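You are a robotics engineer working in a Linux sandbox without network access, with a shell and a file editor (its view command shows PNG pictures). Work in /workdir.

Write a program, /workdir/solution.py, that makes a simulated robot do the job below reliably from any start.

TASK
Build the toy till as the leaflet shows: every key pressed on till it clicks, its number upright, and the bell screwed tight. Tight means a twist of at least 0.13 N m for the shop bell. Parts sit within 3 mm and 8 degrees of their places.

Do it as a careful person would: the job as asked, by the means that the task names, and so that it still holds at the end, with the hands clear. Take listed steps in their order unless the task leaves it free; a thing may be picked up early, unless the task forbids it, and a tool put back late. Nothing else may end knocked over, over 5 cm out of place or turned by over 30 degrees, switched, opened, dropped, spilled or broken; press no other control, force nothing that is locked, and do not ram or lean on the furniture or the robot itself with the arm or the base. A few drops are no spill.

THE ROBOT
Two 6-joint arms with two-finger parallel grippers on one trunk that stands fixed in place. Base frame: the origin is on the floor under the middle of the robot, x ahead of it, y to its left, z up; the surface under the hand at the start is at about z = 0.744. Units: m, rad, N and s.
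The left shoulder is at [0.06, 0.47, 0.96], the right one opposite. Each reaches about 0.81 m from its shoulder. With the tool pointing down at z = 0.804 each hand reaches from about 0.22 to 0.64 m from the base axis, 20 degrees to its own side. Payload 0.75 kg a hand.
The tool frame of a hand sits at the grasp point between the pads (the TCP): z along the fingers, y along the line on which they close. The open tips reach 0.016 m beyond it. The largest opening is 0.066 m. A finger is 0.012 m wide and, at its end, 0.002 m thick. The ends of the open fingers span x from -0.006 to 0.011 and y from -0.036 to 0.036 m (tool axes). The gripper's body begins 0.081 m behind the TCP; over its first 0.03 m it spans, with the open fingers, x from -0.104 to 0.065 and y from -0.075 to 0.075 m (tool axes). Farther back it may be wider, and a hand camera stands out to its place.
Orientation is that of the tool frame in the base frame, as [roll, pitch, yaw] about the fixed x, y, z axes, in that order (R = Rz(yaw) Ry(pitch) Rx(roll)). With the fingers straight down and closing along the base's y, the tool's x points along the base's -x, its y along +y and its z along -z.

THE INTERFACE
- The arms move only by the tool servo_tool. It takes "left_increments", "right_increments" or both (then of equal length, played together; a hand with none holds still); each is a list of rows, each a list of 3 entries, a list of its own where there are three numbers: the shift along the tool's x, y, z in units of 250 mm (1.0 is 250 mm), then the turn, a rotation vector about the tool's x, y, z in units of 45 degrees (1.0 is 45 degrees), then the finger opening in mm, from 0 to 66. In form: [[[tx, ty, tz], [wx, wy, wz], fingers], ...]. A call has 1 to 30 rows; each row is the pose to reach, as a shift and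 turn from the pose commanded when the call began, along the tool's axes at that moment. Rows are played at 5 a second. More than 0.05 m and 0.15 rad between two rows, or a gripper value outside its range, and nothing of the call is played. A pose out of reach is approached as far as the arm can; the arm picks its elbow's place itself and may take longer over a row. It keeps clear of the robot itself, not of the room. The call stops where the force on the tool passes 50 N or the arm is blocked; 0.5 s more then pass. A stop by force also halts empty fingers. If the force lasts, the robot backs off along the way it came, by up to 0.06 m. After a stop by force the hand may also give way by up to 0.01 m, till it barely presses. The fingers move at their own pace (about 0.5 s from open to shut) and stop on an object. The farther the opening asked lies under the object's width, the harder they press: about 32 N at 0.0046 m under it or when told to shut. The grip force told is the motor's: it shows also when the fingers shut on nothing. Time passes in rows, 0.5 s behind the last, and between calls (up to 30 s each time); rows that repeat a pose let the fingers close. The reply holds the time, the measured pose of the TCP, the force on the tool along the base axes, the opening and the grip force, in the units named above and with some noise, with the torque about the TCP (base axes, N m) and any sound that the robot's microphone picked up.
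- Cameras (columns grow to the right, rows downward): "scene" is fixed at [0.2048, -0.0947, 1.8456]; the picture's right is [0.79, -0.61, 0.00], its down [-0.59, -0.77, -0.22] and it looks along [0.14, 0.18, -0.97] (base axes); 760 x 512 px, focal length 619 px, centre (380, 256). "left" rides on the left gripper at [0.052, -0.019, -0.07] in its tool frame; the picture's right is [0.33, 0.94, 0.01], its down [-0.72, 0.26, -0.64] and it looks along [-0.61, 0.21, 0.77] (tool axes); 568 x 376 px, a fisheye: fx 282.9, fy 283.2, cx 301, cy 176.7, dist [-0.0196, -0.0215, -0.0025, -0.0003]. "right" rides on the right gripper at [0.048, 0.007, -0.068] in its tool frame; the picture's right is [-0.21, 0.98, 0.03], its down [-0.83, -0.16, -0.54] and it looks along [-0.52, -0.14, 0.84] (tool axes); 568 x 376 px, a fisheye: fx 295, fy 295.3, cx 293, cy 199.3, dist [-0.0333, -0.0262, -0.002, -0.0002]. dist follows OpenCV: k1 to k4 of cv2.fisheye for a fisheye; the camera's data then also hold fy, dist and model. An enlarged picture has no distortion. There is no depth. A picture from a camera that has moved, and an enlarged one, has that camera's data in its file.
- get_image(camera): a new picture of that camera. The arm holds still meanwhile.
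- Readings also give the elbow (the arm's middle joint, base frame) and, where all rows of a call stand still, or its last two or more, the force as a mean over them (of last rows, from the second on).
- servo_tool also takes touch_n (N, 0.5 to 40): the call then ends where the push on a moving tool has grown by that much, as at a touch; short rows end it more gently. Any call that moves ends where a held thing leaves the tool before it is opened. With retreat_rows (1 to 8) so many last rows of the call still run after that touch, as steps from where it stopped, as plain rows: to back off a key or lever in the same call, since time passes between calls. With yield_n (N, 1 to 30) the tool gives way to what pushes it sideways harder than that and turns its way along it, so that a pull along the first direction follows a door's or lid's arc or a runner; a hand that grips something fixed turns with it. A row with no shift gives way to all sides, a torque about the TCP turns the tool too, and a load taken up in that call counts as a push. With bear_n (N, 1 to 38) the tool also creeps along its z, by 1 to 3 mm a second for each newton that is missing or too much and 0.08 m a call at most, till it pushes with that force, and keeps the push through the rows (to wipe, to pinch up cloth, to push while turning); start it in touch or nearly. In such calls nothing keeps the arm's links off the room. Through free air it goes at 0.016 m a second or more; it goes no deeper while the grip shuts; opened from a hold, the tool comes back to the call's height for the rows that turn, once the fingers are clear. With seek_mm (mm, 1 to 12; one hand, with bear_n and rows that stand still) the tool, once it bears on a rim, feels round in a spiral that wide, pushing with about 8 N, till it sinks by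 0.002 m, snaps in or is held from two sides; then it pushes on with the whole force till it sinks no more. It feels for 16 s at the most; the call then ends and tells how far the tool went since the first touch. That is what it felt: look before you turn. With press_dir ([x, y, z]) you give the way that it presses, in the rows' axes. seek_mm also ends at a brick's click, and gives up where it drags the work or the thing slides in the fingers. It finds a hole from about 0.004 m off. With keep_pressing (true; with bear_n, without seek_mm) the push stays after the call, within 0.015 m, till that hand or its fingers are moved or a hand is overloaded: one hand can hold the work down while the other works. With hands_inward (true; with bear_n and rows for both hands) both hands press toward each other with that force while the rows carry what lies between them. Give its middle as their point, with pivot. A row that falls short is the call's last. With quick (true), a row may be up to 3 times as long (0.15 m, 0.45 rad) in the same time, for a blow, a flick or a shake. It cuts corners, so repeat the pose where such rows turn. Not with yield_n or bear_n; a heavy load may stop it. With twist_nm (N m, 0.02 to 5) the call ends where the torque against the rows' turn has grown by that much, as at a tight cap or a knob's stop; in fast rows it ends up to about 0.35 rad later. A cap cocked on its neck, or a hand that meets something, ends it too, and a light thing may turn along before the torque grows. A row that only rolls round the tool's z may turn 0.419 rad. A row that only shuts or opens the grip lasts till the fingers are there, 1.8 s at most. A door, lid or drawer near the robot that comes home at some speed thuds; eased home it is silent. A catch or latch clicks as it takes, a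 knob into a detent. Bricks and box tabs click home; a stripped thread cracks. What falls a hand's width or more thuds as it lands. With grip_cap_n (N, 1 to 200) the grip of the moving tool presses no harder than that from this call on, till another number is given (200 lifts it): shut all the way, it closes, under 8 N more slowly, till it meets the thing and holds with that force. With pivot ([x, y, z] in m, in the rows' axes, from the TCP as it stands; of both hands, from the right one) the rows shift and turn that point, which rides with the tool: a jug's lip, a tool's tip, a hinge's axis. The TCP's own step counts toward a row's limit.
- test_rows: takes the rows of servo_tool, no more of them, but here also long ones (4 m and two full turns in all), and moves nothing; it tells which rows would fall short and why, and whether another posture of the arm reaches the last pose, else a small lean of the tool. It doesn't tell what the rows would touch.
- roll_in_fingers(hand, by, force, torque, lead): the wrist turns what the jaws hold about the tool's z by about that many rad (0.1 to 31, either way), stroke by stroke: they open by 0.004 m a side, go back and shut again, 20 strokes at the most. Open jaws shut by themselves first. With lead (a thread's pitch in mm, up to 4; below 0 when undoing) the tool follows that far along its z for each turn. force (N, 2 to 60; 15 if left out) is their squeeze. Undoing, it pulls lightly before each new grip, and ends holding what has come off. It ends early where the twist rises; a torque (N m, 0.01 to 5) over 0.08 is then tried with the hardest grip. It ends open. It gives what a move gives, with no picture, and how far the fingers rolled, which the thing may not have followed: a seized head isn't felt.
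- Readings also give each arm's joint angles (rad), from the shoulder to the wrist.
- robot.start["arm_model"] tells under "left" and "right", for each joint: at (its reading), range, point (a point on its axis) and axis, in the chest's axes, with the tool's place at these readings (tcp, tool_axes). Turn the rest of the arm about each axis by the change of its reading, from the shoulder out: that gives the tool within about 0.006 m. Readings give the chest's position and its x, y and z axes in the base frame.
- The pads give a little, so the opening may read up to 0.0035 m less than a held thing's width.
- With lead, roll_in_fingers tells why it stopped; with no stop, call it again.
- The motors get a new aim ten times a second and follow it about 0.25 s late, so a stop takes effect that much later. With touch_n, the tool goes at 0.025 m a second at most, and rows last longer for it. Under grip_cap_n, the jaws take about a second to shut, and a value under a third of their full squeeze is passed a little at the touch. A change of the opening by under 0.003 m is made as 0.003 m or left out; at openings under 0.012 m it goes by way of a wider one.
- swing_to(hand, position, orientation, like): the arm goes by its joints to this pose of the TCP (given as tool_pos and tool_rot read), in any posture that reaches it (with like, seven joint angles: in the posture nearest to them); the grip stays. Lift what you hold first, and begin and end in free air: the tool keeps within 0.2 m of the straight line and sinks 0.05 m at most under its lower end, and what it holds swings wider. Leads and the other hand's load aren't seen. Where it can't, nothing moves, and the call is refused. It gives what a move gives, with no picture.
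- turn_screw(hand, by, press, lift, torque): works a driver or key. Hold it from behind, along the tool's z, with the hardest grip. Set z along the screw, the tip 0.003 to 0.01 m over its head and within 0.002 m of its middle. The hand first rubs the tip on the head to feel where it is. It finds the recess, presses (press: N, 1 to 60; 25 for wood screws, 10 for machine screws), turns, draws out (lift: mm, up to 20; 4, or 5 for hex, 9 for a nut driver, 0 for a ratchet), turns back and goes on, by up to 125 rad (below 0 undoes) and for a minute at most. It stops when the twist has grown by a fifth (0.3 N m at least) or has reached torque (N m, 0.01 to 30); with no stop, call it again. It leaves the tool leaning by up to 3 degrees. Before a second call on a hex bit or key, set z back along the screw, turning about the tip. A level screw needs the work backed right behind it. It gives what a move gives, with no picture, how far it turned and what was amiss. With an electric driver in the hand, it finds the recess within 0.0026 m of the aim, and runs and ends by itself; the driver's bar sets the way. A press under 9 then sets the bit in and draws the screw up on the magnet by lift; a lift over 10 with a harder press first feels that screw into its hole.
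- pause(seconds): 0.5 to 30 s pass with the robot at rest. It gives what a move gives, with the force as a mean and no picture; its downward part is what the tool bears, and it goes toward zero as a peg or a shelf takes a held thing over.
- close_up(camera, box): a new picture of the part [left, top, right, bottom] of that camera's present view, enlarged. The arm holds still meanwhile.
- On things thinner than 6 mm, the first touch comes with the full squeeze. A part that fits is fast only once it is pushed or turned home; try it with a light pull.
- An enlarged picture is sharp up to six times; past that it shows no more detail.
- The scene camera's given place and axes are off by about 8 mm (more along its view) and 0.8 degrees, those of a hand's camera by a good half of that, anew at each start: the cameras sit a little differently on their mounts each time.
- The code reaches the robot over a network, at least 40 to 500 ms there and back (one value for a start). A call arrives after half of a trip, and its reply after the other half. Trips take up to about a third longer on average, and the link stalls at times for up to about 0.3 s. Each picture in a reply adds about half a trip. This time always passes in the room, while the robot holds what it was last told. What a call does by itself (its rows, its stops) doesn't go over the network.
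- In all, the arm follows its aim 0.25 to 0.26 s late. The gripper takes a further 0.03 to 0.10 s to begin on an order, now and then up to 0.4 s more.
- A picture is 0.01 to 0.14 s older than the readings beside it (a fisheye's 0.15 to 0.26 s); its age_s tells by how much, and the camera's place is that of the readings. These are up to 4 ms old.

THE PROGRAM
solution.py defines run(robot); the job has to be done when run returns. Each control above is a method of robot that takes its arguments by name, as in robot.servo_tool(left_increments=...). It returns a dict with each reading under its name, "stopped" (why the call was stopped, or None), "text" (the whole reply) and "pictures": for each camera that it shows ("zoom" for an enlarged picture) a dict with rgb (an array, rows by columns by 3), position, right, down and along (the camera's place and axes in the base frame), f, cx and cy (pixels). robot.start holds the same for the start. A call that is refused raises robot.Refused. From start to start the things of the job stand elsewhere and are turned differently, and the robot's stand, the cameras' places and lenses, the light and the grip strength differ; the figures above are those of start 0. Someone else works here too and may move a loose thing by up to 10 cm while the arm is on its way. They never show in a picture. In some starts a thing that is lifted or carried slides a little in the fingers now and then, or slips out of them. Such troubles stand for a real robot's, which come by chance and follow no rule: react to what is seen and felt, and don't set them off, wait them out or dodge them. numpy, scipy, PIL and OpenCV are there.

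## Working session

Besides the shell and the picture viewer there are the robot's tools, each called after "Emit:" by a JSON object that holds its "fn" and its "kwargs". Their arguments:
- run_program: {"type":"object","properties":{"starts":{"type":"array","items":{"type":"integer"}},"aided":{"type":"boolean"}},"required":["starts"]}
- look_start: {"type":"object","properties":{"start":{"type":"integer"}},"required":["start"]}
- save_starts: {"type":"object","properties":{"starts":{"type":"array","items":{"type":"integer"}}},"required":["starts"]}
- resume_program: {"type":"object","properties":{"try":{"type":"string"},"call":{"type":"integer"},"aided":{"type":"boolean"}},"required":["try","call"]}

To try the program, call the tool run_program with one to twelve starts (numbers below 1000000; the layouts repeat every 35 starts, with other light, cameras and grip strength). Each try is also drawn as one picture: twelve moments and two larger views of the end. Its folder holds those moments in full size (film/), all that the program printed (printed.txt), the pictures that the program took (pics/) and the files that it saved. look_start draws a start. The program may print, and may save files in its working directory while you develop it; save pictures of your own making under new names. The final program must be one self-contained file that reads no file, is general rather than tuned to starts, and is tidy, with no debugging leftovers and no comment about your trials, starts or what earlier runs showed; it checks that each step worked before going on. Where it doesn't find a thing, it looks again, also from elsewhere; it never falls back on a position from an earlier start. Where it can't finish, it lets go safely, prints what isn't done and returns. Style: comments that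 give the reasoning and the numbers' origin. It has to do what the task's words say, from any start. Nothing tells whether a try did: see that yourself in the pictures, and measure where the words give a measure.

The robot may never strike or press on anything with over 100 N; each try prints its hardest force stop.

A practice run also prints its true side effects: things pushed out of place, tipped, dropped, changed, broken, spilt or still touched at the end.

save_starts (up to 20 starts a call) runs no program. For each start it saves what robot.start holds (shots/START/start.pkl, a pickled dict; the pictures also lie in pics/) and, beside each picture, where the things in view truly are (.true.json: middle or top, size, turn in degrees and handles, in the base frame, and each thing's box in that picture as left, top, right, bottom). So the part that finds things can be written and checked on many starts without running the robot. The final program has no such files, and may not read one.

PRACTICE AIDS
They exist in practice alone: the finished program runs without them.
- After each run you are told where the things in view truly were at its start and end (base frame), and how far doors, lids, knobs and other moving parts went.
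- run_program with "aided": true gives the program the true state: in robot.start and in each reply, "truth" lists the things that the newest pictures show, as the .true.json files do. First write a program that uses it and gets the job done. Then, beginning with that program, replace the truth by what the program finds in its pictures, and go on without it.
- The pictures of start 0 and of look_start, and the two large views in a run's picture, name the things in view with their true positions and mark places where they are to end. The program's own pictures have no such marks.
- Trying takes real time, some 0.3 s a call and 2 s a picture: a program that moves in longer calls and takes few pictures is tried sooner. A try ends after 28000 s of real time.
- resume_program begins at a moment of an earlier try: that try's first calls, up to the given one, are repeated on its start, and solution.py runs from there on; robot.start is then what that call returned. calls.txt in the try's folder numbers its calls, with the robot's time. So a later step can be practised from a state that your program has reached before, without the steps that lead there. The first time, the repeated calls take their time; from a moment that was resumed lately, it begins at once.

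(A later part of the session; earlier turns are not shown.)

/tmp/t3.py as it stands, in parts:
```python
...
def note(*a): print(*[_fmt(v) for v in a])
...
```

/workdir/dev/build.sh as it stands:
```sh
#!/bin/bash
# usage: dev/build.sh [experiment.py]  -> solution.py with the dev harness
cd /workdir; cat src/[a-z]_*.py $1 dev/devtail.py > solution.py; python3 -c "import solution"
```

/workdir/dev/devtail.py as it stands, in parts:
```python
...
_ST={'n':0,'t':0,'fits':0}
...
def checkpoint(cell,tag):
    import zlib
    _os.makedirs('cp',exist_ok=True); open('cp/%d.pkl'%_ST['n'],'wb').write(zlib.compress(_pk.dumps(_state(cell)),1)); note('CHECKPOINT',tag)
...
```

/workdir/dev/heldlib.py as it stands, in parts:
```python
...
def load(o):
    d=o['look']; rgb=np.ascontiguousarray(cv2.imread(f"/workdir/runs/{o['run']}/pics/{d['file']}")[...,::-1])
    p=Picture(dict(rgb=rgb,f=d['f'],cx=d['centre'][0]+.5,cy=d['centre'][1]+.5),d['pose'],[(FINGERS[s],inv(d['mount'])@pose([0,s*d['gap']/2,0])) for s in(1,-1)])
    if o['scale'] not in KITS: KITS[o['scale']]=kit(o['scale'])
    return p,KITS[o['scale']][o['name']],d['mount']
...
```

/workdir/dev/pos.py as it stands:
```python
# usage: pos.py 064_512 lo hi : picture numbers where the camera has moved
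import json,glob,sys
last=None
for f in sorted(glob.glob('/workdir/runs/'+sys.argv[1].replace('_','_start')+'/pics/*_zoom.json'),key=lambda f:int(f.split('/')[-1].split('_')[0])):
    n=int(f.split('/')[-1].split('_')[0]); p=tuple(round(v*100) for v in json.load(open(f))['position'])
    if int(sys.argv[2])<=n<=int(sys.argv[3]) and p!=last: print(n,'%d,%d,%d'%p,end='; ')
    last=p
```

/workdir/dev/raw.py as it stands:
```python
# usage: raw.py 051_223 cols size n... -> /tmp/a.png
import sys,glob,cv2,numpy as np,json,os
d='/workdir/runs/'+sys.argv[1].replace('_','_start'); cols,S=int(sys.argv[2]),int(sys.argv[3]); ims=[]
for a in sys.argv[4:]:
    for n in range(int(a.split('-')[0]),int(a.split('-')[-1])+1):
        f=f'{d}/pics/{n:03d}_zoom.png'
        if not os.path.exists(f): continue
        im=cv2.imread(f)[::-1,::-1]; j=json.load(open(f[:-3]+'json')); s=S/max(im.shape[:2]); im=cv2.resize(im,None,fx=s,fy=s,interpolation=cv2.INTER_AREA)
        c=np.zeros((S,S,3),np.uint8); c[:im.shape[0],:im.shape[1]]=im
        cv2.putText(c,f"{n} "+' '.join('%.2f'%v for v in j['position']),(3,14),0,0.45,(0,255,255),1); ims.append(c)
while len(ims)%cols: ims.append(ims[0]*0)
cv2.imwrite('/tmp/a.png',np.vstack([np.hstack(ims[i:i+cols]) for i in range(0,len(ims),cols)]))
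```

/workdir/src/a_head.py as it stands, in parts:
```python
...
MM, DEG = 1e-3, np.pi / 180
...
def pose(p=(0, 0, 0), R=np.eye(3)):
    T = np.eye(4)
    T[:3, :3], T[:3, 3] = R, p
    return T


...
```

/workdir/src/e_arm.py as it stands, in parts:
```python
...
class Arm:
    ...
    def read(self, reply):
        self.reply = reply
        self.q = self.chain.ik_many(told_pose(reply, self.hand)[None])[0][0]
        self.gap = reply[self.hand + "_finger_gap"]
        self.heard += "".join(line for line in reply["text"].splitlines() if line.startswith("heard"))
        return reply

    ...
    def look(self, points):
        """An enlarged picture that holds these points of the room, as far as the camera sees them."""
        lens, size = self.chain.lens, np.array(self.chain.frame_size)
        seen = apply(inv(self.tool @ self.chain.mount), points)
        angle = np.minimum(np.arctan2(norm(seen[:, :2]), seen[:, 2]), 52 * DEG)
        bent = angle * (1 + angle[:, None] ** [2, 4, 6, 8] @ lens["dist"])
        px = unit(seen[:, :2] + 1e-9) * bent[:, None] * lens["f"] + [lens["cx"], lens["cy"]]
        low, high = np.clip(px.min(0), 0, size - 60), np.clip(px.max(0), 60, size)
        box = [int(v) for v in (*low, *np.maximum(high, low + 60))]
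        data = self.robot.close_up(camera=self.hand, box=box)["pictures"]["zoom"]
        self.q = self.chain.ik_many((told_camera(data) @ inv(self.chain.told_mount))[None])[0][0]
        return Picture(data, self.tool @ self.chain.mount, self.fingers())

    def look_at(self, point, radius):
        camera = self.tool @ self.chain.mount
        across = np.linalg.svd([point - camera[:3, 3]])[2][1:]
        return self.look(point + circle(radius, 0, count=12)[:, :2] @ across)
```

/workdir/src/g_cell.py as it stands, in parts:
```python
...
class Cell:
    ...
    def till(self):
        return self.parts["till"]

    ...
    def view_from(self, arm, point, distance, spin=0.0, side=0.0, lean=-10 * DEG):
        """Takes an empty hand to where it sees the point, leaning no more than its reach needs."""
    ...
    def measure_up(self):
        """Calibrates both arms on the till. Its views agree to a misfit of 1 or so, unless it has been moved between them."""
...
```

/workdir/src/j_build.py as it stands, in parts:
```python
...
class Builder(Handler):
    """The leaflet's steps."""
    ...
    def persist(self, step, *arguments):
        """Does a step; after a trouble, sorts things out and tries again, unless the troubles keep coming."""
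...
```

Emit:
{"fn": "run_program", "kwargs": {"starts": [528,534,535,536,537,538,539,540]}}

```text
start 528: the program ran to its end; ended at 1626 s after 1045 calls; force stops 0; side effects: none; picture: runs/069_start528/film.png
truly, at the start (base frame, m): till body middle [0.505, -0.094, 0.786], turned 174.0 degrees; cash insert middle [0.537, 0.28, 0.762], turned 3.0 degrees; display post middle [0.52, -0.525, 0.78], turned -148.0 degrees; price display middle [0.473, -0.431, 0.766], turned -23.0 degrees; paper roll middle [0.256, -0.153, 0.761], turned 152.0 degrees; gold play coin middle [0.265, -0.504, 0.766], turned 84.0 degrees; silver play coin middle [0.274, -0.403, 0.764], turned 85.0 degrees; brown play coin middle [0.27, -0.455, 0.762], turned -96.0 degrees; number five key middle [0.264, 0.102, 0.752], turned -89.0 degrees; number seven key middle [0.343, 0.079, 0.752], turned 64.0 degrees; number two key middle [0.39, 0.202, 0.752], turned 112.0 degrees; number nine key middle [0.334, 0.239, 0.752], turned -32.0 degrees; number one key middle [0.394, 0.037, 0.752], turned -90.0 degrees; number zero key middle [0.454, 0.046, 0.752], turned -166.0 degrees; number eight key middle [0.396, 0.332, 0.752], turned 23.0 degrees; number three key middle [0.402, 0.092, 0.752], turned 28.0 degrees
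truly, at the end (base frame, m): till body middle [0.383, 0.01, 0.786], turned -166.0 degrees; cash insert middle [0.375, 0.048, 0.769], turned -167.0 degrees; display post middle [0.448, -0.041, 0.835], turned -167.0 degrees; price display middle [0.448, -0.041, 0.878], turned -167.0 degrees; paper roll middle [0.314, -0.064, 0.819], turned 13.0 degrees; gold play coin middle [0.297, -0.006, 0.816], turned 13.0 degrees; silver play coin middle [0.289, 0.025, 0.814], turned -167.0 degrees; brown play coin middle [0.283, 0.058, 0.812], turned 13.0 degrees; number five key middle [0.428, 0.046, 0.806], turned -167.0 degrees; number seven key middle [0.474, 0.017, 0.806], turned -166.0 degrees; number two key middle [0.418, 0.083, 0.806], turned -167.0 degrees; number nine key middle [0.399, -0.001, 0.806], turned -167.0 degrees; number one key middle [0.456, 0.092, 0.806], turned -167.0 degrees; number zero key middle [0.341, 0.065, 0.806], turned -166.0 degrees; number eight key middle [0.437, 0.008, 0.806], turned -167.0 degrees; number three key middle [0.381, 0.074, 0.806], turned -167.0 degrees
bell: tightened with 0.20 N m
The till is built.

start 534: the program ran to its end; ended at 1560 s after 1106 calls; force stops 0; side effects: none; picture: runs/069_start534/film.png
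truly, at the start (base frame, m): till body middle [0.515, -0.024, 0.787], turned -77.0 degrees; cash insert middle [0.552, 0.22, 0.764], turned -134.0 degrees; display post middle [0.704, -0.167, 0.781], turned -95.0 degrees; price display middle [0.382, -0.33, 0.767], turned -68.0 degrees; paper roll middle [0.56, -0.491, 0.763], turned -84.0 degrees; gold play coin middle [0.448, -0.229, 0.768], turned 103.0 degrees; silver play coin middle [0.47, -0.321, 0.766], turned 103.0 degrees; brown play coin middle [0.459, -0.276, 0.764], turned 103.0 degrees; number five key middle [0.308, 0.22, 0.755], turned -26.0 degrees; number seven key middle [0.368, 0.328, 0.755], turned 50.0 degrees; number two key middle [0.385, 0.282, 0.755], turned -103.0 degrees; number nine key middle [0.338, 0.066, 0.755], turned -158.0 degrees; number one key middle [0.291, 0.357, 0.755], turned 6.0 degrees; number zero key middle [0.331, 0.127, 0.755], turned 173.0 degrees; number eight key middle [0.566, 0.43, 0.755], turned 167.0 degrees; number three key middle [0.369, -0.017, 0.755], turned -149.0 degrees
truly, at the end (base frame, m): till body middle [0.411, 0.002, 0.787], turned -166.0 degrees; cash insert middle [0.403, 0.037, 0.77], turned -166.0 degrees; display post middle [0.472, -0.045, 0.832], turned -76.0 degrees; price display middle [0.472, -0.044, 0.872], turned -166.0 degrees; paper roll middle [0.347, -0.068, 0.818], turned 14.0 degrees; gold play coin middle [0.332, -0.014, 0.815], turned -166.0 degrees; silver play coin middle [0.325, 0.016, 0.813], turned -166.0 degrees; brown play coin middle [0.317, 0.045, 0.811], turned -166.0 degrees; number five key middle [0.452, 0.035, 0.805], turned -166.0 degrees; number seven key middle [0.496, 0.009, 0.805], turned -166.0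 degrees; number two key middle [0.443, 0.071, 0.805], turned -166.0 degrees; number nine key middle [0.426, -0.009, 0.805], turned -167.0 degrees; number one key middle [0.479, 0.079, 0.805], turned -165.0 degrees; number zero key middle [0.371, 0.053, 0.805], turned -166.0 degrees; number eight key middle [0.461, 0.0, 0.805], turned -166.0 degrees; number three key middle [0.408, 0.062, 0.805], turned -166.0 degrees
something lies where the key 6 was to be set down
bell: tightened with 0.31 N m
The till is built.

start 535: the program ran to its end; ended at 3813 s after 2520 calls; force stops 0; side effects: none; picture: runs/069_start535/film.png
truly, at the start (base frame, m): till body middle [0.503, -0.028, 0.782], turned -98.0 degrees; cash insert middle [0.561, 0.382, 0.759], turned 179.0 degrees; display post middle [0.562, -0.427, 0.775], turned 77.0 degrees; price display middle [0.547, -0.326, 0.762], turned -90.0 degrees; paper roll middle [0.363, -0.199, 0.758], turned 59.0 degrees; gold play coin middle [0.447, -0.408, 0.763], turned 109.0 degrees; silver play coin middle [0.416, -0.317, 0.761], turned 109.0 degrees; brown play coin middle [0.432, -0.363, 0.759], turned 109.0 degrees; number five key middle [0.371, 0.174, 0.749], turned -80.0 degrees; number seven key middle [0.294, 0.268, 0.749], turned 107.0 degrees; number two key middle [0.3, 0.039, 0.749], turned -156.0 degrees; number nine key middle [0.351, -0.01, 0.749], turned -160.0 degrees; number one key middle [0.308, 0.425, 0.749], turned 26.0 degrees; number zero key middle [0.323, 0.138, 0.749], turned 89.0 degrees; number eight key middle [0.658, 0.085, 0.749], turned -166.0 degrees; number three key middle [0.339, -0.083, 0.749], turned -151.0 degrees
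truly, at the end (base frame, m): till body middle [0.4, 0.0, 0.782], turned -166.0 degrees; cash insert middle [0.392, 0.037, 0.765], turned -166.0 degrees; display post middle [0.562, -0.427, 0.775], turned 77.0 degrees; price display middle [0.547, -0.326, 0.762], turned -90.0 degrees; paper roll middle [0.363, -0.199, 0.758], turned 59.0 degrees; gold play coin middle [0.447, -0.408, 0.763], turned 109.0 degrees; silver play coin middle [0.416, -0.317, 0.761], turned 109.0 degrees; brown play coin middle [0.432, -0.363, 0.759], turned 109.0 degrees; number five key middle [0.424, 0.495, 0.749], turned -31.0 degrees; number seven key middle [0.294, 0.268, 0.749], turned 107.0 degrees; number two key middle [0.266, 0.233, 0.749], turned 179.0 degrees; number nine key middle [0.289, -0.177, 0.749], turned -121.0 degrees; number one key middle [0.308, 0.425, 0.749], turned 26.0 degrees; number zero key middle [0.363, 0.34, 0.749], turned 179.0 degrees; number eight key middle [0.658, 0.085, 0.749], turned -166.0 degrees; number three key middle [0.51, 0.243, 0.749], turned -151.0 degrees
the right arm was stopped: stopped in row 5 (right hand): the held thing left the tool; the commanded pose is now the measured one
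the bell doesn't go into its seat
no hand can take the bell from where it lies
the bell is not to be found
no hand can take the bell from where it lies
the bell is not seen in its seat
the fingers shut to 0.0 mm on the bell
the bell is not to be found
the fingers shut to 21.8 mm on the bell
the bell is not to be found
no hand can take the bell from where it lies
no hand can take the bell from where it lies
no hand can take the bell from where it lies
Stopped: no hand can take the bell from where it lies. Not done: bell, key 7, key 8, key 9, key 4, key 5, key 6, key 1, key 2, key 3, key 0, key total, brown coin, silver coin, gold coin, roll, post, display

start 536: the program ran to its end; ended at 1566 s after 991 calls; force stops 0; side effects: none; picture: runs/069_start536/film.png
truly, at the start (base frame, m): till body middle [0.498, 0.026, 0.778], turned 22.0 degrees; cash insert middle [0.441, 0.324, 0.755], turned -77.0 degrees; display post middle [0.517, -0.231, 0.772], turned -7.0 degrees; price display middle [0.355, -0.379, 0.758], turned 136.0 degrees; paper roll middle [0.298, -0.048, 0.754], turned -12.0 degrees; gold play coin middle [0.386, -0.284, 0.759], turned -68.0 degrees; silver play coin middle [0.35, -0.192, 0.757], turned -68.0 degrees; brown play coin middle [0.369, -0.239, 0.755], turned 112.0 degrees; number five key middle [0.292, 0.423, 0.745], turned 35.0 degrees; number seven key middle [0.412, 0.131, 0.745], turned -90.0 degrees; number two key middle [0.425, 0.509, 0.745], turned 9.0 degrees; number nine key middle [0.344, 0.36, 0.745], turned -64.0 degrees; number one key middle [0.302, 0.213, 0.745], turned -46.0 degrees; number zero key middle [0.364, 0.109, 0.745], turned -14.0 degrees; number eight key middle [0.287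, 0.011, 0.745], turned 152.0 degrees; number three key middle [0.494, 0.463, 0.745], turned 102.0 degrees
truly, at the end (base frame, m): till body middle [0.383, 0.018, 0.778], turned -166.0 degrees; cash insert middle [0.374, 0.054, 0.762], turned -166.0 degrees; display post middle [0.447, -0.031, 0.826], turned 15.0 degrees; price display middle [0.447, -0.031, 0.868], turned -166.0 degrees; paper roll middle [0.317, -0.056, 0.811], turned -165.0 degrees; gold play coin middle [0.299, 0.0, 0.808], turned 14.0 degrees; silver play coin middle [0.294, 0.031, 0.806], turned 14.0 degrees; brown play coin middle [0.285, 0.062, 0.804], turned -166.0 degrees; number five key middle [0.426, 0.053, 0.798], turned -166.0 degrees; number seven key middle [0.472, 0.026, 0.798], turned -165.0 degrees; number two key middle [0.417, 0.089, 0.798], turned -166.0 degrees; number nine key middle [0.399, 0.007, 0.798], turned -166.0 degrees; number one key middle [0.453, 0.099, 0.798], turned -166.0 degrees; number zero key middle [0.341, 0.07, 0.798], turned -165.0 degrees; number eight key middle [0.435, 0.016, 0.798], turned -166.0 degrees; number three key middle [0.38, 0.08, 0.798], turned -165.0 degrees
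bell: tightened with 0.26 N m
The till is built.

start 537: the program ran to its end; ended at 1695 s after 1172 calls; force stops 0; side effects: none; picture: runs/069_start537/film.png
truly, at the start (base frame, m): till body middle [0.493, -0.055, 0.784], turned -97.0 degrees; cash insert middle [0.433, 0.225, 0.761], turned -175.0 degrees; display post middle [0.229, -0.197, 0.778], turned 17.0 degrees; price display middle [0.541, -0.34, 0.764], turned 121.0 degrees; paper roll middle [0.248, 0.033, 0.76], turned -176.0 degrees; gold play coin middle [0.309, -0.261, 0.765], turned 83.0 degrees; silver play coin middle [0.297, -0.359, 0.763], turned 83.0 degrees; brown play coin middle [0.303, -0.311, 0.761], turned -94.0 degrees; number five key middle [0.344, 0.081, 0.751], turned 13.0 degrees; number seven key middle [0.569, 0.233, 0.751], turned -13.0 degrees; number two key middle [0.334, -0.072, 0.751], turned -170.0 degrees; number nine key middle [0.605, 0.307, 0.751], turned -159.0 degrees; number one key middle [0.238, -0.025, 0.751], turned -144.0 degrees; number zero key middle [0.229, -0.101, 0.751], turned 171.0 degrees; number eight key middle [0.338, 0.36, 0.751], turned -91.0 degrees; number three key middle [0.418, 0.108, 0.751], turned -32.0 degrees
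truly, at the end (base frame, m): till body middle [0.377, 0.024, 0.784], turned -165.0 degrees; cash insert middle [0.369, 0.06, 0.767], turned -165.0 degrees; display post middle [0.443, -0.024, 0.832], turned -75.0 degrees; price display middle [0.442, -0.024, 0.874], turned -165.0 degrees; paper roll middle [0.312, -0.05, 0.817], turned 15.0 degrees; gold play coin middle [0.295, 0.006, 0.814], turned 15.0 degrees; silver play coin middle [0.286, 0.037, 0.812], turned -165.0 degrees; brown play coin middle [0.278, 0.067, 0.81], turned 15.0 degrees; number five key middle [0.42, 0.06, 0.804], turned -165.0 degrees; number seven key middle [0.467, 0.033, 0.804], turned -165.0 degrees; number two key middle [0.411, 0.097, 0.804], turned -165.0 degrees; number nine key middle [0.393, 0.013, 0.804], turned -165.0 degrees; number one key middle [0.447, 0.106, 0.804], turned -165.0 degrees; number zero key middle [0.335, 0.076, 0.804], turned -165.0 degrees; number eight key middle [0.43, 0.023, 0.804], turned -165.0 degrees; number three key middle [0.374, 0.087, 0.804], turned -165.0 degrees
the till is not seen where it was
bell: tightened with 0.21 N m
The till is built.

start 538: the program ran to its end; ended at 1739 s after 1059 calls; force stops 0; side effects: none; picture: runs/069_start538/film.png
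truly, at the start (base frame, m): till body middle [0.532, -0.012, 0.776], turned 98.0 degrees; cash insert middle [0.557, 0.322, 0.752], turned -65.0 degrees; display post middle [0.619, -0.271, 0.769], turned -12.0 degrees; price display middle [0.38, -0.153, 0.756], turned -38.0 degrees; paper roll middle [0.351, -0.017, 0.751], turned 26.0 degrees; gold play coin middle [0.331, -0.272, 0.756], turned 93.0 degrees; silver play coin middle [0.336, -0.373, 0.754], turned 93.0 degrees; brown play coin middle [0.334, -0.324, 0.752], turned 93.0 degrees; number five key middle [0.259, 0.219, 0.742], turned -158.0 degrees; number seven key middle [0.57, 0.166, 0.742], turned -130.0 degrees; number two key middle [0.306, 0.062, 0.742], turned 40.0 degrees; number nine key middle [0.401, 0.348, 0.742], turned 16.0 degrees; number one key middle [0.254, 0.376, 0.742], turned 138.0 degrees; number zero key middle [0.424, 0.223, 0.742], turned -72.0 degrees; number eight key middle [0.293, 0.242, 0.742], turned 93.0 degrees; number three key middle [0.353, 0.286, 0.742], turned -94.0 degrees
truly, at the end (base frame, m): till body middle [0.372, 0.014, 0.776], turned -166.0 degrees; cash insert middle [0.363, 0.051, 0.759], turned -165.0 degrees; display post middle [0.438, -0.036, 0.824], turned 14.0 degrees; price display middle [0.438, -0.035, 0.867], turned -166.0 degrees; paper roll middle [0.305, -0.061, 0.809], turned -166.0 degrees; gold play coin middle [0.287, -0.004, 0.806], turned -166.0 degrees; silver play coin middle [0.281, 0.028, 0.804], turned -165.0 degrees; brown play coin middle [0.271, 0.059, 0.802], turned -165.0 degrees; number five key middle [0.416, 0.05, 0.796], turned -165.0 degrees; number seven key middle [0.463, 0.022, 0.796], turned -165.0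 degrees; number two key middle [0.406, 0.087, 0.796], turned -166.0 degrees; number nine key middle [0.388, 0.003, 0.796], turned -166.0 degrees; number one key middle [0.444, 0.097, 0.796], turned -165.0 degrees; number zero key middle [0.33, 0.067, 0.796], turned -165.0 degrees; number eight key middle [0.426, 0.012, 0.796], turned -165.0 degrees; number three key middle [0.369, 0.077, 0.796], turned -165.0 degrees
the right arm was stopped: stopped in row 5 (right hand): the held thing left the tool; the commanded pose is now the measured one
bell: tightened with 0.23 N m
The till is built.

start 539: the program ran to its end; ended at 1396 s after 1060 calls; force stops 0; side effects: none; picture: runs/069_start539/film.png
truly, at the start (base frame, m): till body middle [0.554, -0.013, 0.779], turned -83.0 degrees; cash insert middle [0.523, 0.238, 0.757], turned 171.0 degrees; display post middle [0.457, -0.386, 0.773], turned -26.0 degrees; price display middle [0.327, -0.317, 0.76], turned -118.0 degrees; paper roll middle [0.391, -0.076, 0.756], turned -48.0 degrees; gold play coin middle [0.387, -0.221, 0.761], turned 90.0 degrees; silver play coin middle [0.392, -0.314, 0.759], turned 93.0 degrees; brown play coin middle [0.39, -0.268, 0.757], turned 93.0 degrees; number five key middle [0.248, 0.411, 0.748], turned -16.0 degrees; number seven key middle [0.352, 0.032, 0.748], turned -22.0 degrees; number two key middle [0.366, 0.339, 0.748], turned -4.0 degrees; number nine key middle [0.29, 0.232, 0.748], turned -76.0 degrees; number one key middle [0.421, 0.028, 0.748], turned -35.0 degrees; number zero key middle [0.536, 0.124, 0.748], turned 61.0 degrees; number eight key middle [0.268, 0.112, 0.748], turned -140.0 degrees; number three key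 middle [0.459, 0.447, 0.748], turned 145.0 degrees
truly, at the end (base frame, m): till body middle [0.371, -0.023, 0.779], turned -165.0 degrees; cash insert middle [0.363, 0.011, 0.763], turned -165.0 degrees; display post middle [0.431, -0.068, 0.823], turned 15.0 degrees; price display middle [0.432, -0.068, 0.863], turned -165.0 degrees; paper roll middle [0.31, -0.092, 0.809], turned -165.0 degrees; gold play coin middle [0.292, -0.039, 0.807], turned -165.0 degrees; silver play coin middle [0.287, -0.011, 0.804], turned -166.0 degrees; brown play coin middle [0.279, 0.018, 0.802], turned -165.0 degrees; number five key middle [0.411, 0.01, 0.797], turned -165.0 degrees; number seven key middle [0.454, -0.015, 0.797], turned -165.0 degrees; number two key middle [0.402, 0.044, 0.797], turned -165.0 degrees; number nine key middle [0.386, -0.033, 0.797], turned -165.0 degrees; number one key middle [0.436, 0.053, 0.797], turned -165.0 degrees; number zero key middle [0.331, 0.026, 0.797], turned -165.0 degrees; number eight key middle [0.42, -0.024, 0.797], turned -165.0 degrees; number three key middle [0.368, 0.035, 0.797], turned -165.0 degrees
bell: tightened with 0.26 N m
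The till is built.

start 540: the program ran to its end; ended at 1219 s after 905 calls; force stops 0; side effects: none; picture: runs/069_start540/film.png
truly, at the start (base frame, m): till body middle [0.538, -0.064, 0.77], turned -112.0 degrees; cash insert middle [0.595, 0.354, 0.749], turned -6.0 degrees; display post middle [0.685, 0.13, 0.764], turned -42.0 degrees; price display middle [0.746, -0.362, 0.752], turned -41.0 degrees; paper roll middle [0.437, -0.243, 0.748], turned 163.0 degrees; gold play coin middle [0.438, -0.432, 0.753], turned 78.0 degrees; silver play coin middle [0.456, -0.345, 0.751], turned 78.0 degrees; brown play coin middle [0.447, -0.389, 0.749], turned 78.0 degrees; number five key middle [0.324, 0.007, 0.741], turned -133.0 degrees; number seven key middle [0.406, 0.366, 0.741], turned -31.0 degrees; number two key middle [0.435, 0.241, 0.741], turned -71.0 degrees; number nine key middle [0.401, 0.212, 0.741], turned 80.0 degrees; number one key middle [0.425, 0.02, 0.741], turned 128.0 degrees; number zero key middle [0.586, 0.125, 0.741], turned 141.0 degrees; number eight key middle [0.39, 0.054, 0.741], turned 18.0 degrees; number three key middle [0.655, 0.207, 0.741], turned -116.0 degrees
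truly, at the end (base frame, m): till body middle [0.392, -0.011, 0.77], turned -151.0 degrees; cash insert middle [0.377, 0.018, 0.755], turned -151.0 degrees; display post middle [0.458, -0.039, 0.812], turned -61.0 degrees; price display middle [0.458, -0.04, 0.85], turned -151.0 degrees; paper roll middle [0.353, -0.088, 0.799], turned -151.0 degrees; gold play coin middle [0.325, -0.044, 0.796], turned 29.0 degrees; silver play coin middle [0.311, -0.02, 0.794], turned 29.0 degrees; brown play coin middle [0.297, 0.005, 0.793], turned 28.0 degrees; number five key middle [0.422, 0.028, 0.788], turned -152.0 degrees; number seven key middle [0.467, 0.015, 0.788], turned -152.0 degrees; number two key middle [0.405, 0.058, 0.788], turned -151.0 degrees; number nine key middle [0.408, -0.017, 0.788], turned -151.0 degrees; number one key middle [0.435, 0.074, 0.788], turned -151.0 degrees; number zero key middle [0.344, 0.025, 0.788], turned -151.0 degrees; number eight key middle [0.438, -0.001, 0.788], turned -152.0 degrees; number three key middle [0.376, 0.042, 0.788], turned -151.0 degrees
bell: tightened with 0.21 N m
The till is built.
```

```bash
cd /workdir && cp solution.py old/final_069.py; python3 dev/pos.py 069_535 370 620 | cut -c1-2400
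```

```text
373 55,43,89; 379 54,44,89; 382 31,22,85; 385 32,20,85; 390 32,19,85; 395 33,18,85; 398 33,16,85; 401 34,14,85; 407 34,14,90; 410 32,22,87; 418 34,15,89; 424 66,-26,89; 436 32,-9,112; 438 52,-28,107; 447 61,-40,93; 459 50,-4,94; 464 62,-17,99; 469 53,-32,101; 471 56,-14,84; 474 50,-19,105; 486 61,-29,91; 494 50,-4,93; 498 62,-18,99; 503 64,-14,89; 515 41,-42,84; 524 37,-48,88; 526 39,-46,88; 535 37,-3,93; 537 37,-3,90; 545 37,-3,92; 547 37,-3,91; 551 37,-3,92; 553 37,-3,90; 560 37,-3,92; 562 37,-3,91; 568 37,-3,92; 570 37,-3,90; 574 37,-3,91; 576 37,-3,90; 580 37,-3,92; 582 37,-3,90; 588 37,-3,92; 591 38,-3,90; 599 36,-52,87; 607 32,-9,112; 609 34,-21,101; 611 36,-52,88; 614 42,-45,88; 616 38,-48,109; 
```

```bash
cd /workdir && python3 dev/raw.py 069_535 5 290 424 438 447 459 464 471 486 494 503 515 524 526 535 537 545 553 570 591 599 611; python3 dev/pos.py 069_535 614 1000 | cut -c1-1500
```

```text
614 42,-45,88; 616 38,-48,109; 625 33,-63,94; 636 38,-36,94; 645 52,-55,96; 654 44,-52,105; 661 26,-52,105; 668 44,-33,105; 680 26,-33,105; 688 56,-51,104; 690 54,-34,103; 696 41,-16,105; 706 27,-14,105; 712 52,-18,101; 721 41,13,103; 725 27,11,104; 733 51,17,100; 740 45,30,103; 748 27,31,104; 755 55,32,102; 761 46,51,104; 764 28,51,104; 770 54,50,101; 774 31,9,110; 777 52,51,107; 784 56,39,94; 789 52,64,94; 797 60,50,98; 801 54,46,101; 803 48,47,104; 807 56,28,103; 811 46,26,103; 816 31,48,104; 823 27,27,103; 831 51,13,100; 838 41,9,103; 847 24,7,104; 857 53,-23,100; 862 45,-18,104; 875 31,-15,105; 882 56,-39,103; 887 47,-37,105; 896 29,-37,105; 905 54,-56,103; 909 44,-57,105; 916 26,-56,105; 927 32,-9,112; 930 27,-54,109; 937 19,-66,94; 946 30,-41,94; 956 39,-64,96; 964 29,-48,105; 971 46,-48,105; 979 25,-29,105; 987 39,-49,110; 996 34,-63,95; 
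```

View /tmp/a.png

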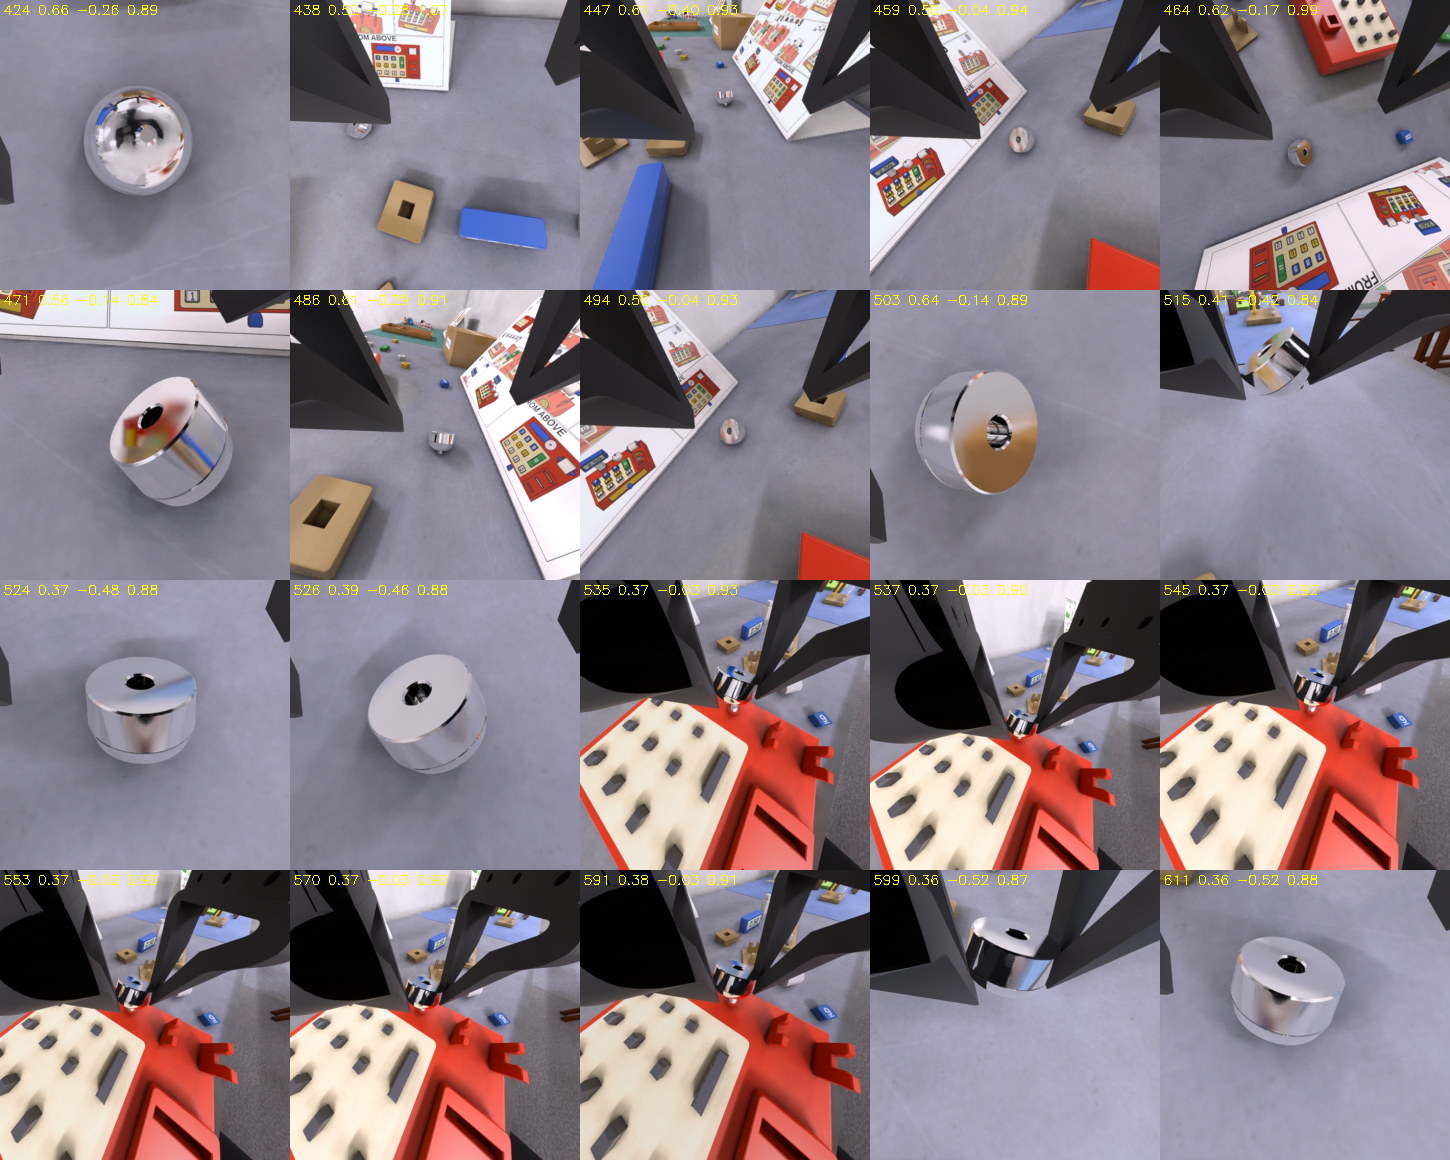

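Emit:
{"fn": "save_starts", "kwargs": {"starts": [535]}}

```text
shots/535: start.pkl, pics/000_scene.true.json, pics/000_right.true.json, pics/000_left.true.json
```

```bash
cd /workdir && cat > dev/callof.py <<'E'
# usage: callof.py 069_535 picture numbers -> call numbers
import sys,glob
d='/workdir/runs/'+sys.argv[1].replace('_','_start')
P=sorted(int(f.split('/')[-1].split('_')[0]) for f in glob.glob(d+'/pics/*_zoom.json'))
C=[int(l.split()[0]) for l in open(d+'/calls.txt') if 'close_up' in l]
print(len(P),len(C),{n:C[P.index(int(n))] for n in sys.argv[2:]})
E
python3 dev/callof.py 069_535 424 436 438 611; cat > /tmp/x.py <<'E'

def run(robot):
    import pickle
    now, st = robot.start, pickle.load(open('/workdir/shots/535/start.pkl', 'rb'))
    robot.start = st
    _ST['start'] = {**st, 'pictures': {c: {**{k: v for k, v in p.items() if k != 'rgb'}, 'shape': p['rgb'].shape} for c, p in st['pictures'].items()}}
    c = Builder(robot)
    for a in c.arms.values(): a.read(now)
    c.measure_up()
    d = c.parts["drawer"]; d.pose, d.on, d.score = c.till.pose @ d.place, c.till, 1.0
    c.persist(c.survey)
    c.site, c.route = c.till.pose, [c.till.pose]
    arm, point = c.arms["right"], c.parts["bell"].pose[:3, 3]
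    for stance in ((0.3, 0, 0, -10), (0.24, 70, 20, 10), (0.24, -70, -20, 10), (0.24, 150, 0, -15), (0.17, 0, 0, 0), (0.17, 90, 0, 0), (0.17, -90, 0, 0), (0.17, -150, 0, 0)):
        if c.view_from(arm, point, stance[0], *np.array(stance[1:]) * DEG):
            arm.look_at(point, 0.05); note("BELLPIC")
    c.view_from(arm, point, 0.3)
    checkpoint(c, "end")
E
dev/build.sh /tmp/x.py
```

```text
1678 1678 {'424': 377, '436': 388, '438': 390, '611': 556}
```

```bash
cd /workdir && ls && wc -l src/*.py && cat /tmp/x.py && cat src/b_parts.py
```

```text
dev
old
pics
runs
shots
solution.py
src
start0
   109 src/a_head.py
    99 src/b_models.py
   129 src/b_parts.py
   195 src/c_vision.py
   106 src/d_kin.py
   214 src/e_arm.py
   324 src/f_find.py
   356 src/g_cell.py
   239 src/h_plan.py
   369 src/i_hand.py
   366 src/j_build.py
  2506 total

def run(robot):
    import pickle
    now, st = robot.start, pickle.load(open('/workdir/shots/535/start.pkl', 'rb'))
    robot.start = st
    _ST['start'] = {**st, 'pictures': {c: {**{k: v for k, v in p.items() if k != 'rgb'}, 'shape': p['rgb'].shape} for c, p in st['pictures'].items()}}
    c = Builder(robot)
    for a in c.arms.values(): a.read(now)
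    c.measure_up()
    d = c.parts["drawer"]; d.pose, d.on, d.score = c.till.pose @ d.place, c.till, 1.0
    c.persist(c.survey)
    c.site, c.route = c.till.pose, [c.till.pose]
    arm, point = c.arms["right"], c.parts["bell"].pose[:3, 3]
    for stance in ((0.3, 0, 0, -10), (0.24, 70, 20, 10), (0.24, -70, -20, 10), (0.24, 150, 0, -15), (0.17, 0, 0, 0), (0.17, 90, 0, 0), (0.17, -90, 0, 0), (0.17, -150, 0, 0)):
        if c.view_from(arm, point, stance[0], *np.array(stance[1:]) * DEG):
            arm.look_at(point, 0.05); note("BELLPIC")
    c.view_from(arm, point, 0.3)
    checkpoint(c, "end")


# The printed signs as pen strokes: x,y in mm on the key's top, strokes parted by semicolons.
STROKES = {
    "0": "0,5 2,4 3,1 3,-1 2,-4 0,-5 -2,-4 -3,-1 -3,1 -2,4 0,5; -4,-7.3 4,-7.3",
    "1": "-2,3 0,5 0,-5; -2,-5 2,-5",
    "2": "-3,3 -2,5 1,5 3,3 2,0 -2,-3 -3,-5 3,-5",
    "3": "-3,3 -1,5 1,5 3,3 2,1 0,0 2,-1 3,-3 1,-5 -1,-5 -3,-3",
    "4": "2,-5 2,5 1,5 -3.5,-2.7 3.5,-2.7",
    "5": "2.5,5 -2,5 -3,0 0,1 2,0 3,-2 2,-4.5 0,-5 -3,-4",
    "6": "3,4 1,5 -1,5 -3,1 -3,-2 -1,-5 1,-5 3,-2 2,1 -1,1 -3,-1; -4,-7.3 4,-7.3",
    "7": "-3,5 3,5 0,-1 -1,-5",
    "8": "0,0 2,1 3,3 1,5 -1,5 -3,3 -2,1 2,-1 3,-3 1,-5 -1,-5 -3,-3 -2,-1 0,0; -4,-7.3 4,-7.3",
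    "9": "-3,-4 -1,-5 1,-5 3,-1 3,2 1,5 -1,5 -3,2 -2,-1 1,-1 3,1; -4,-7.3 4,-7.3",
    "total": "-4.5,2.6 4.5,2.6; -4.5,-2.6 4.5,-2.6",
}
GROOVE = 3.7                                         # mm over a key's middle, where its cap begins
X, Y, Z = np.eye(3)


def sign_image(name):
    """The sign at 2 px a mm, 18 mm square."""
    image = np.zeros((144, 144), np.float32)
    for stroke in STROKES[name].split(";"):
        points = np.array([pair.split(",") for pair in stroke.split()], float)
        cv2.polylines(image, [np.int32(points * 8 + 72)], False, 1, 10 if points[0, 1] < -7 else 16)
    return cv2.GaussianBlur(cv2.resize(image, (36, 36), interpolation=cv2.INTER_AREA), (0, 0), 0.8)


SIGNS = {name: sign_image(name) for name in STROKES}
SIGNS["socket"] = cv2.GaussianBlur(np.pad(np.ones((18, 18), np.float32), 9), (0, 0), 0.8)        # the 9 mm hole in a key's underside


def turns(axis, count, flip=None):
    """Equal turns about an axis; with flip, each also after a half turn about that other axis."""
    flips = [np.eye(3)] if flip is None else [np.eye(3), turn(flip * np.pi)]
    return np.array([pose(R=turn(axis * 2 * np.pi * k / count) @ F) for F in flips for k in range(count)])


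class Part:
    """One piece of the kit: its shape, how it is held, where it belongs, and where it is.

    grips: (point, closing axis, width, how far the fingertips pass the point), in mm;
    twins: turns that leave it as good as it was; lookalikes: turns that leave its outline as it was;
    rests: the ways it can lie, as (turn, the yaw after which that repeats), the usual one first.
    """

    def __init__(self, name, colour, scale, solids, place, grips, rests, twins=turns(Z, 1), lookalikes=turns(Z, 1)):
        self.name, self.colour, self.scale = name, colour, scale
        self.solids = [solid.resized(scale) for solid in solids]
        self.points = np.vstack([solid.points for solid in self.solids])
        self.points = self.points[ConvexHull(self.points).vertices]
        self.middle = (self.points.min(0) + self.points.max(0)) / 2
        self.radius = norm(self.points - self.middle).max()
        self.place = pose(np.array(place) * MM * scale)
        self.twins, self.lookalikes = twins, lookalikes
        # A grasp is the tool's pose in the part's frame: each grip from every side, but no two that twins make alike.
        self.grasps, self.widths = np.zeros((0, 4, 4)), []
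        for (point, axis, width, beyond), way, angle in itertools.product(grips, (1, -1), np.arange(0, 360, 7.5)):
            R = turn(axis * angle * DEG) @ np.c_[np.cross(way * axis, -Z if axis[2] == 0 else Y), way * axis, -Z if axis[2] == 0 else Y]
            tip = FINGERTIP * [name != "bell", 1, 1]             # the bell has to turn on the wrist's own axis
            grasp = pose((point + R[:, 2] * beyond) * MM * scale - R @ tip, R)
            if not np.any(np.abs((twins @ grasp)[:, None] - self.grasps).max((2, 3)) < 1e-6):
                self.grasps, self.widths = np.r_[self.grasps, [grasp]], np.r_[self.widths, width * MM * scale]
        self.rests = [(pose([0, 0, -(self.points @ R[2]).min()], R), period * DEG) for R, period in rests]
        self.done = self.clicked = False
        self.tried = []                              # the tool's poses at failed attempts; the next had better come from another side
        self.lose()

    def lose(self):
        """pose: where it is; score: how good that sighting was; on: the rack or the till, if it rides on one."""
        self.pose, self.score, self.on = None, 0.0, None

    def __str__(self):
        return f"key {self.name}" if self.name in STEMS else f"{self.name} coin" if self.name in SLOTS else self.name


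def kit(scale):
    """The till, the rack in which the coins come, and then the pieces in the leaflet's order."""
    level, on_side, on_end = np.eye(3), Rx(90 * DEG), Ry(90 * DEG)
    parts = [Part("till", "red", scale, TILL, (0, 0, 0),
                  [((*STEMS[name], 55), axis, 8.75, 3) for name, axis in (("total", X), ("9", X), ("9", Y), ("6", X), ("6", Y))],
                  [(level, 360)]),
             Part("rack", "wood", scale, [block("wood", 151.3, 41.4, 0, 13, 3, bevel=0.5)], (0, 0, 0), [], [(level, 180)])]

    shape = [block("yellow", 150, 112, 3, 34, 5.5), block("yellow", 150, 112, 2, 3, 1.5), block(None, 146, 108, 0, 2),
             lathed("blue", ((8.15, -61), (8.85, -65), (9.05, -72.5), (8.15, -75.5), (6.75, -78)), 1, (0, 0, 18)),
             lathed("blue", ((6.4, -56), (8.15, -61)), 1, (0, 0, 18), False)]           # the knob's root is lost in shade
    shape += [block("shade", 45.5, 103.2, 34, 34.02, 0, x) for x in (-48.85, 0, 48.85)]
    grips = [((0, y, 20), X, 51.8, 4) for y in (-24, -12, 0)]                           # across both dividers
    grips += [((x, y, 22), Y, 4, 3) for x, y in ((-49, -54), (49, -54), (0, 54))]       # by the front or back wall
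    grips += [((x, 0, 22), X, 3, 3) for x in (-73.3, 73.3)]                             # by a side wall
    parts.append(Part("drawer", "yellow", scale, shape, (0, -24.7, SILL), grips, [(level, 360)], lookalikes=turns(Z, 2)))

    dome = [(17 * np.cos(a), 5.5 + 9.3 * np.sin(a)) for a in np.linspace(0, 1.4, 6)]
    shape = [lathed("chrome", ((17, -7), (17, 5.5))), lathed("chrome", dome, edges=False),
             lathed("chrome", ((2.5, 14.5), (3.1, 20), (2, 21.4)), edges=False)]
    parts.append(Part("bell", "chrome", scale, shape, (*STUD, 65.4), [((0, 0, 0), Y, 34, 3.5)], [(level, 1)], turns(Z, 24)))

    for name in [*"".join(KEY_ROWS), "total"]:
        colour = "green" if name == "total" else "blue" if name in "789" else "yellow" if name in "456" else "grey"
        shape = [block(colour, 20.85, 56.85 if name == "total" else 20.85, -7.5, 7.5, 2.85, bevel=1)]
        common = name, colour, scale, shape, (*STEMS[name], DECK + 7.5)
        if name == "total":
            parts.append(Part(*common, [((0, 0, 0), X, 21, 3.5), ((0, 0, 0), Y, 57, 3.5)], [(level, 180), (on_end, 180)],
                              turns(Z, 2), turns(Z, 2, X)))
        else:
            parts.append(Part(*common, [((0, 0, 0), axis, 21, 3.5) for axis in (X, Y)], [(level, 90), (on_side, 180)],
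                              lookalikes=turns(Z, 4, X)))

    for name, colour in (("brown", "brown"), ("silver", "grey"), ("gold", "brown")):
        y, r = SLOTS[name][0], SLOTS[name][1] / 2
        shape = [lathed(colour, ((r - 0.7, -2.5), (r, -1.8), (r, 1.8), (r - 0.7, 2.5)), 1)]
        # By its faces; or, to stand a flat coin up, by its rim with the corners of fingers that lean 45 degrees.
        grips = [((0, 0, 0), Y, 5, -2.5), ((0, 4.2, 0), X, 2 * r, 5)]
        parts.append(Part(name, colour, scale, shape, (80, y, DECK + r), grips, [(on_side, 1), (level, 180)], turns(Y, 48, Z)))

    shape = [lathed("grey", ((15.8, -16), (15.8, 16)), 0), lathed("blue", ((3, -28), (3.9, -27), (3.9, 27), (3, 28)), 0)]
    parts.append(Part("roll", "grey", scale, shape, (*FORKS, 70.6), [((0, 0, 0), Y, 31.6, 7)], [(level, 180)], turns(X, 2, Z)))

    shape = [Solid("grey", ring(19, 19, -21.4, 1), ring(22, 22, -19.9, 1.8), ring(22, 22, 17.3, 1.8), ring(19, 19, 18.8, 1)),
             block("grey", 14, 14, -33, -21.4), block("grey", 14, 14, 18.8, 33, bevel=2)]
    parts.append(Part("post", "grey", scale, shape, (*SOCKET, SOCKET_TOP + 21.4), [((0, 0, 3), Y, 22, 6)],
                      [(level, 90), (on_side, 360)], turns(Z, 4)))

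    shape = [block("blue", 84, 24, -20, 20, 3, bevel=1.5)]
    parts.append(Part("display", "blue", scale, shape, (*SOCKET, SOCKET_TOP + 60.2), [((0, 0, 0), Y, 24, 3), ((0, 0, 0), Z, 40, 3)],
                      [(level, 180), (on_side, 180), (on_end, 180)], lookalikes=turns(Z, 2, X)))
    return {part.name: part for part in parts}
```

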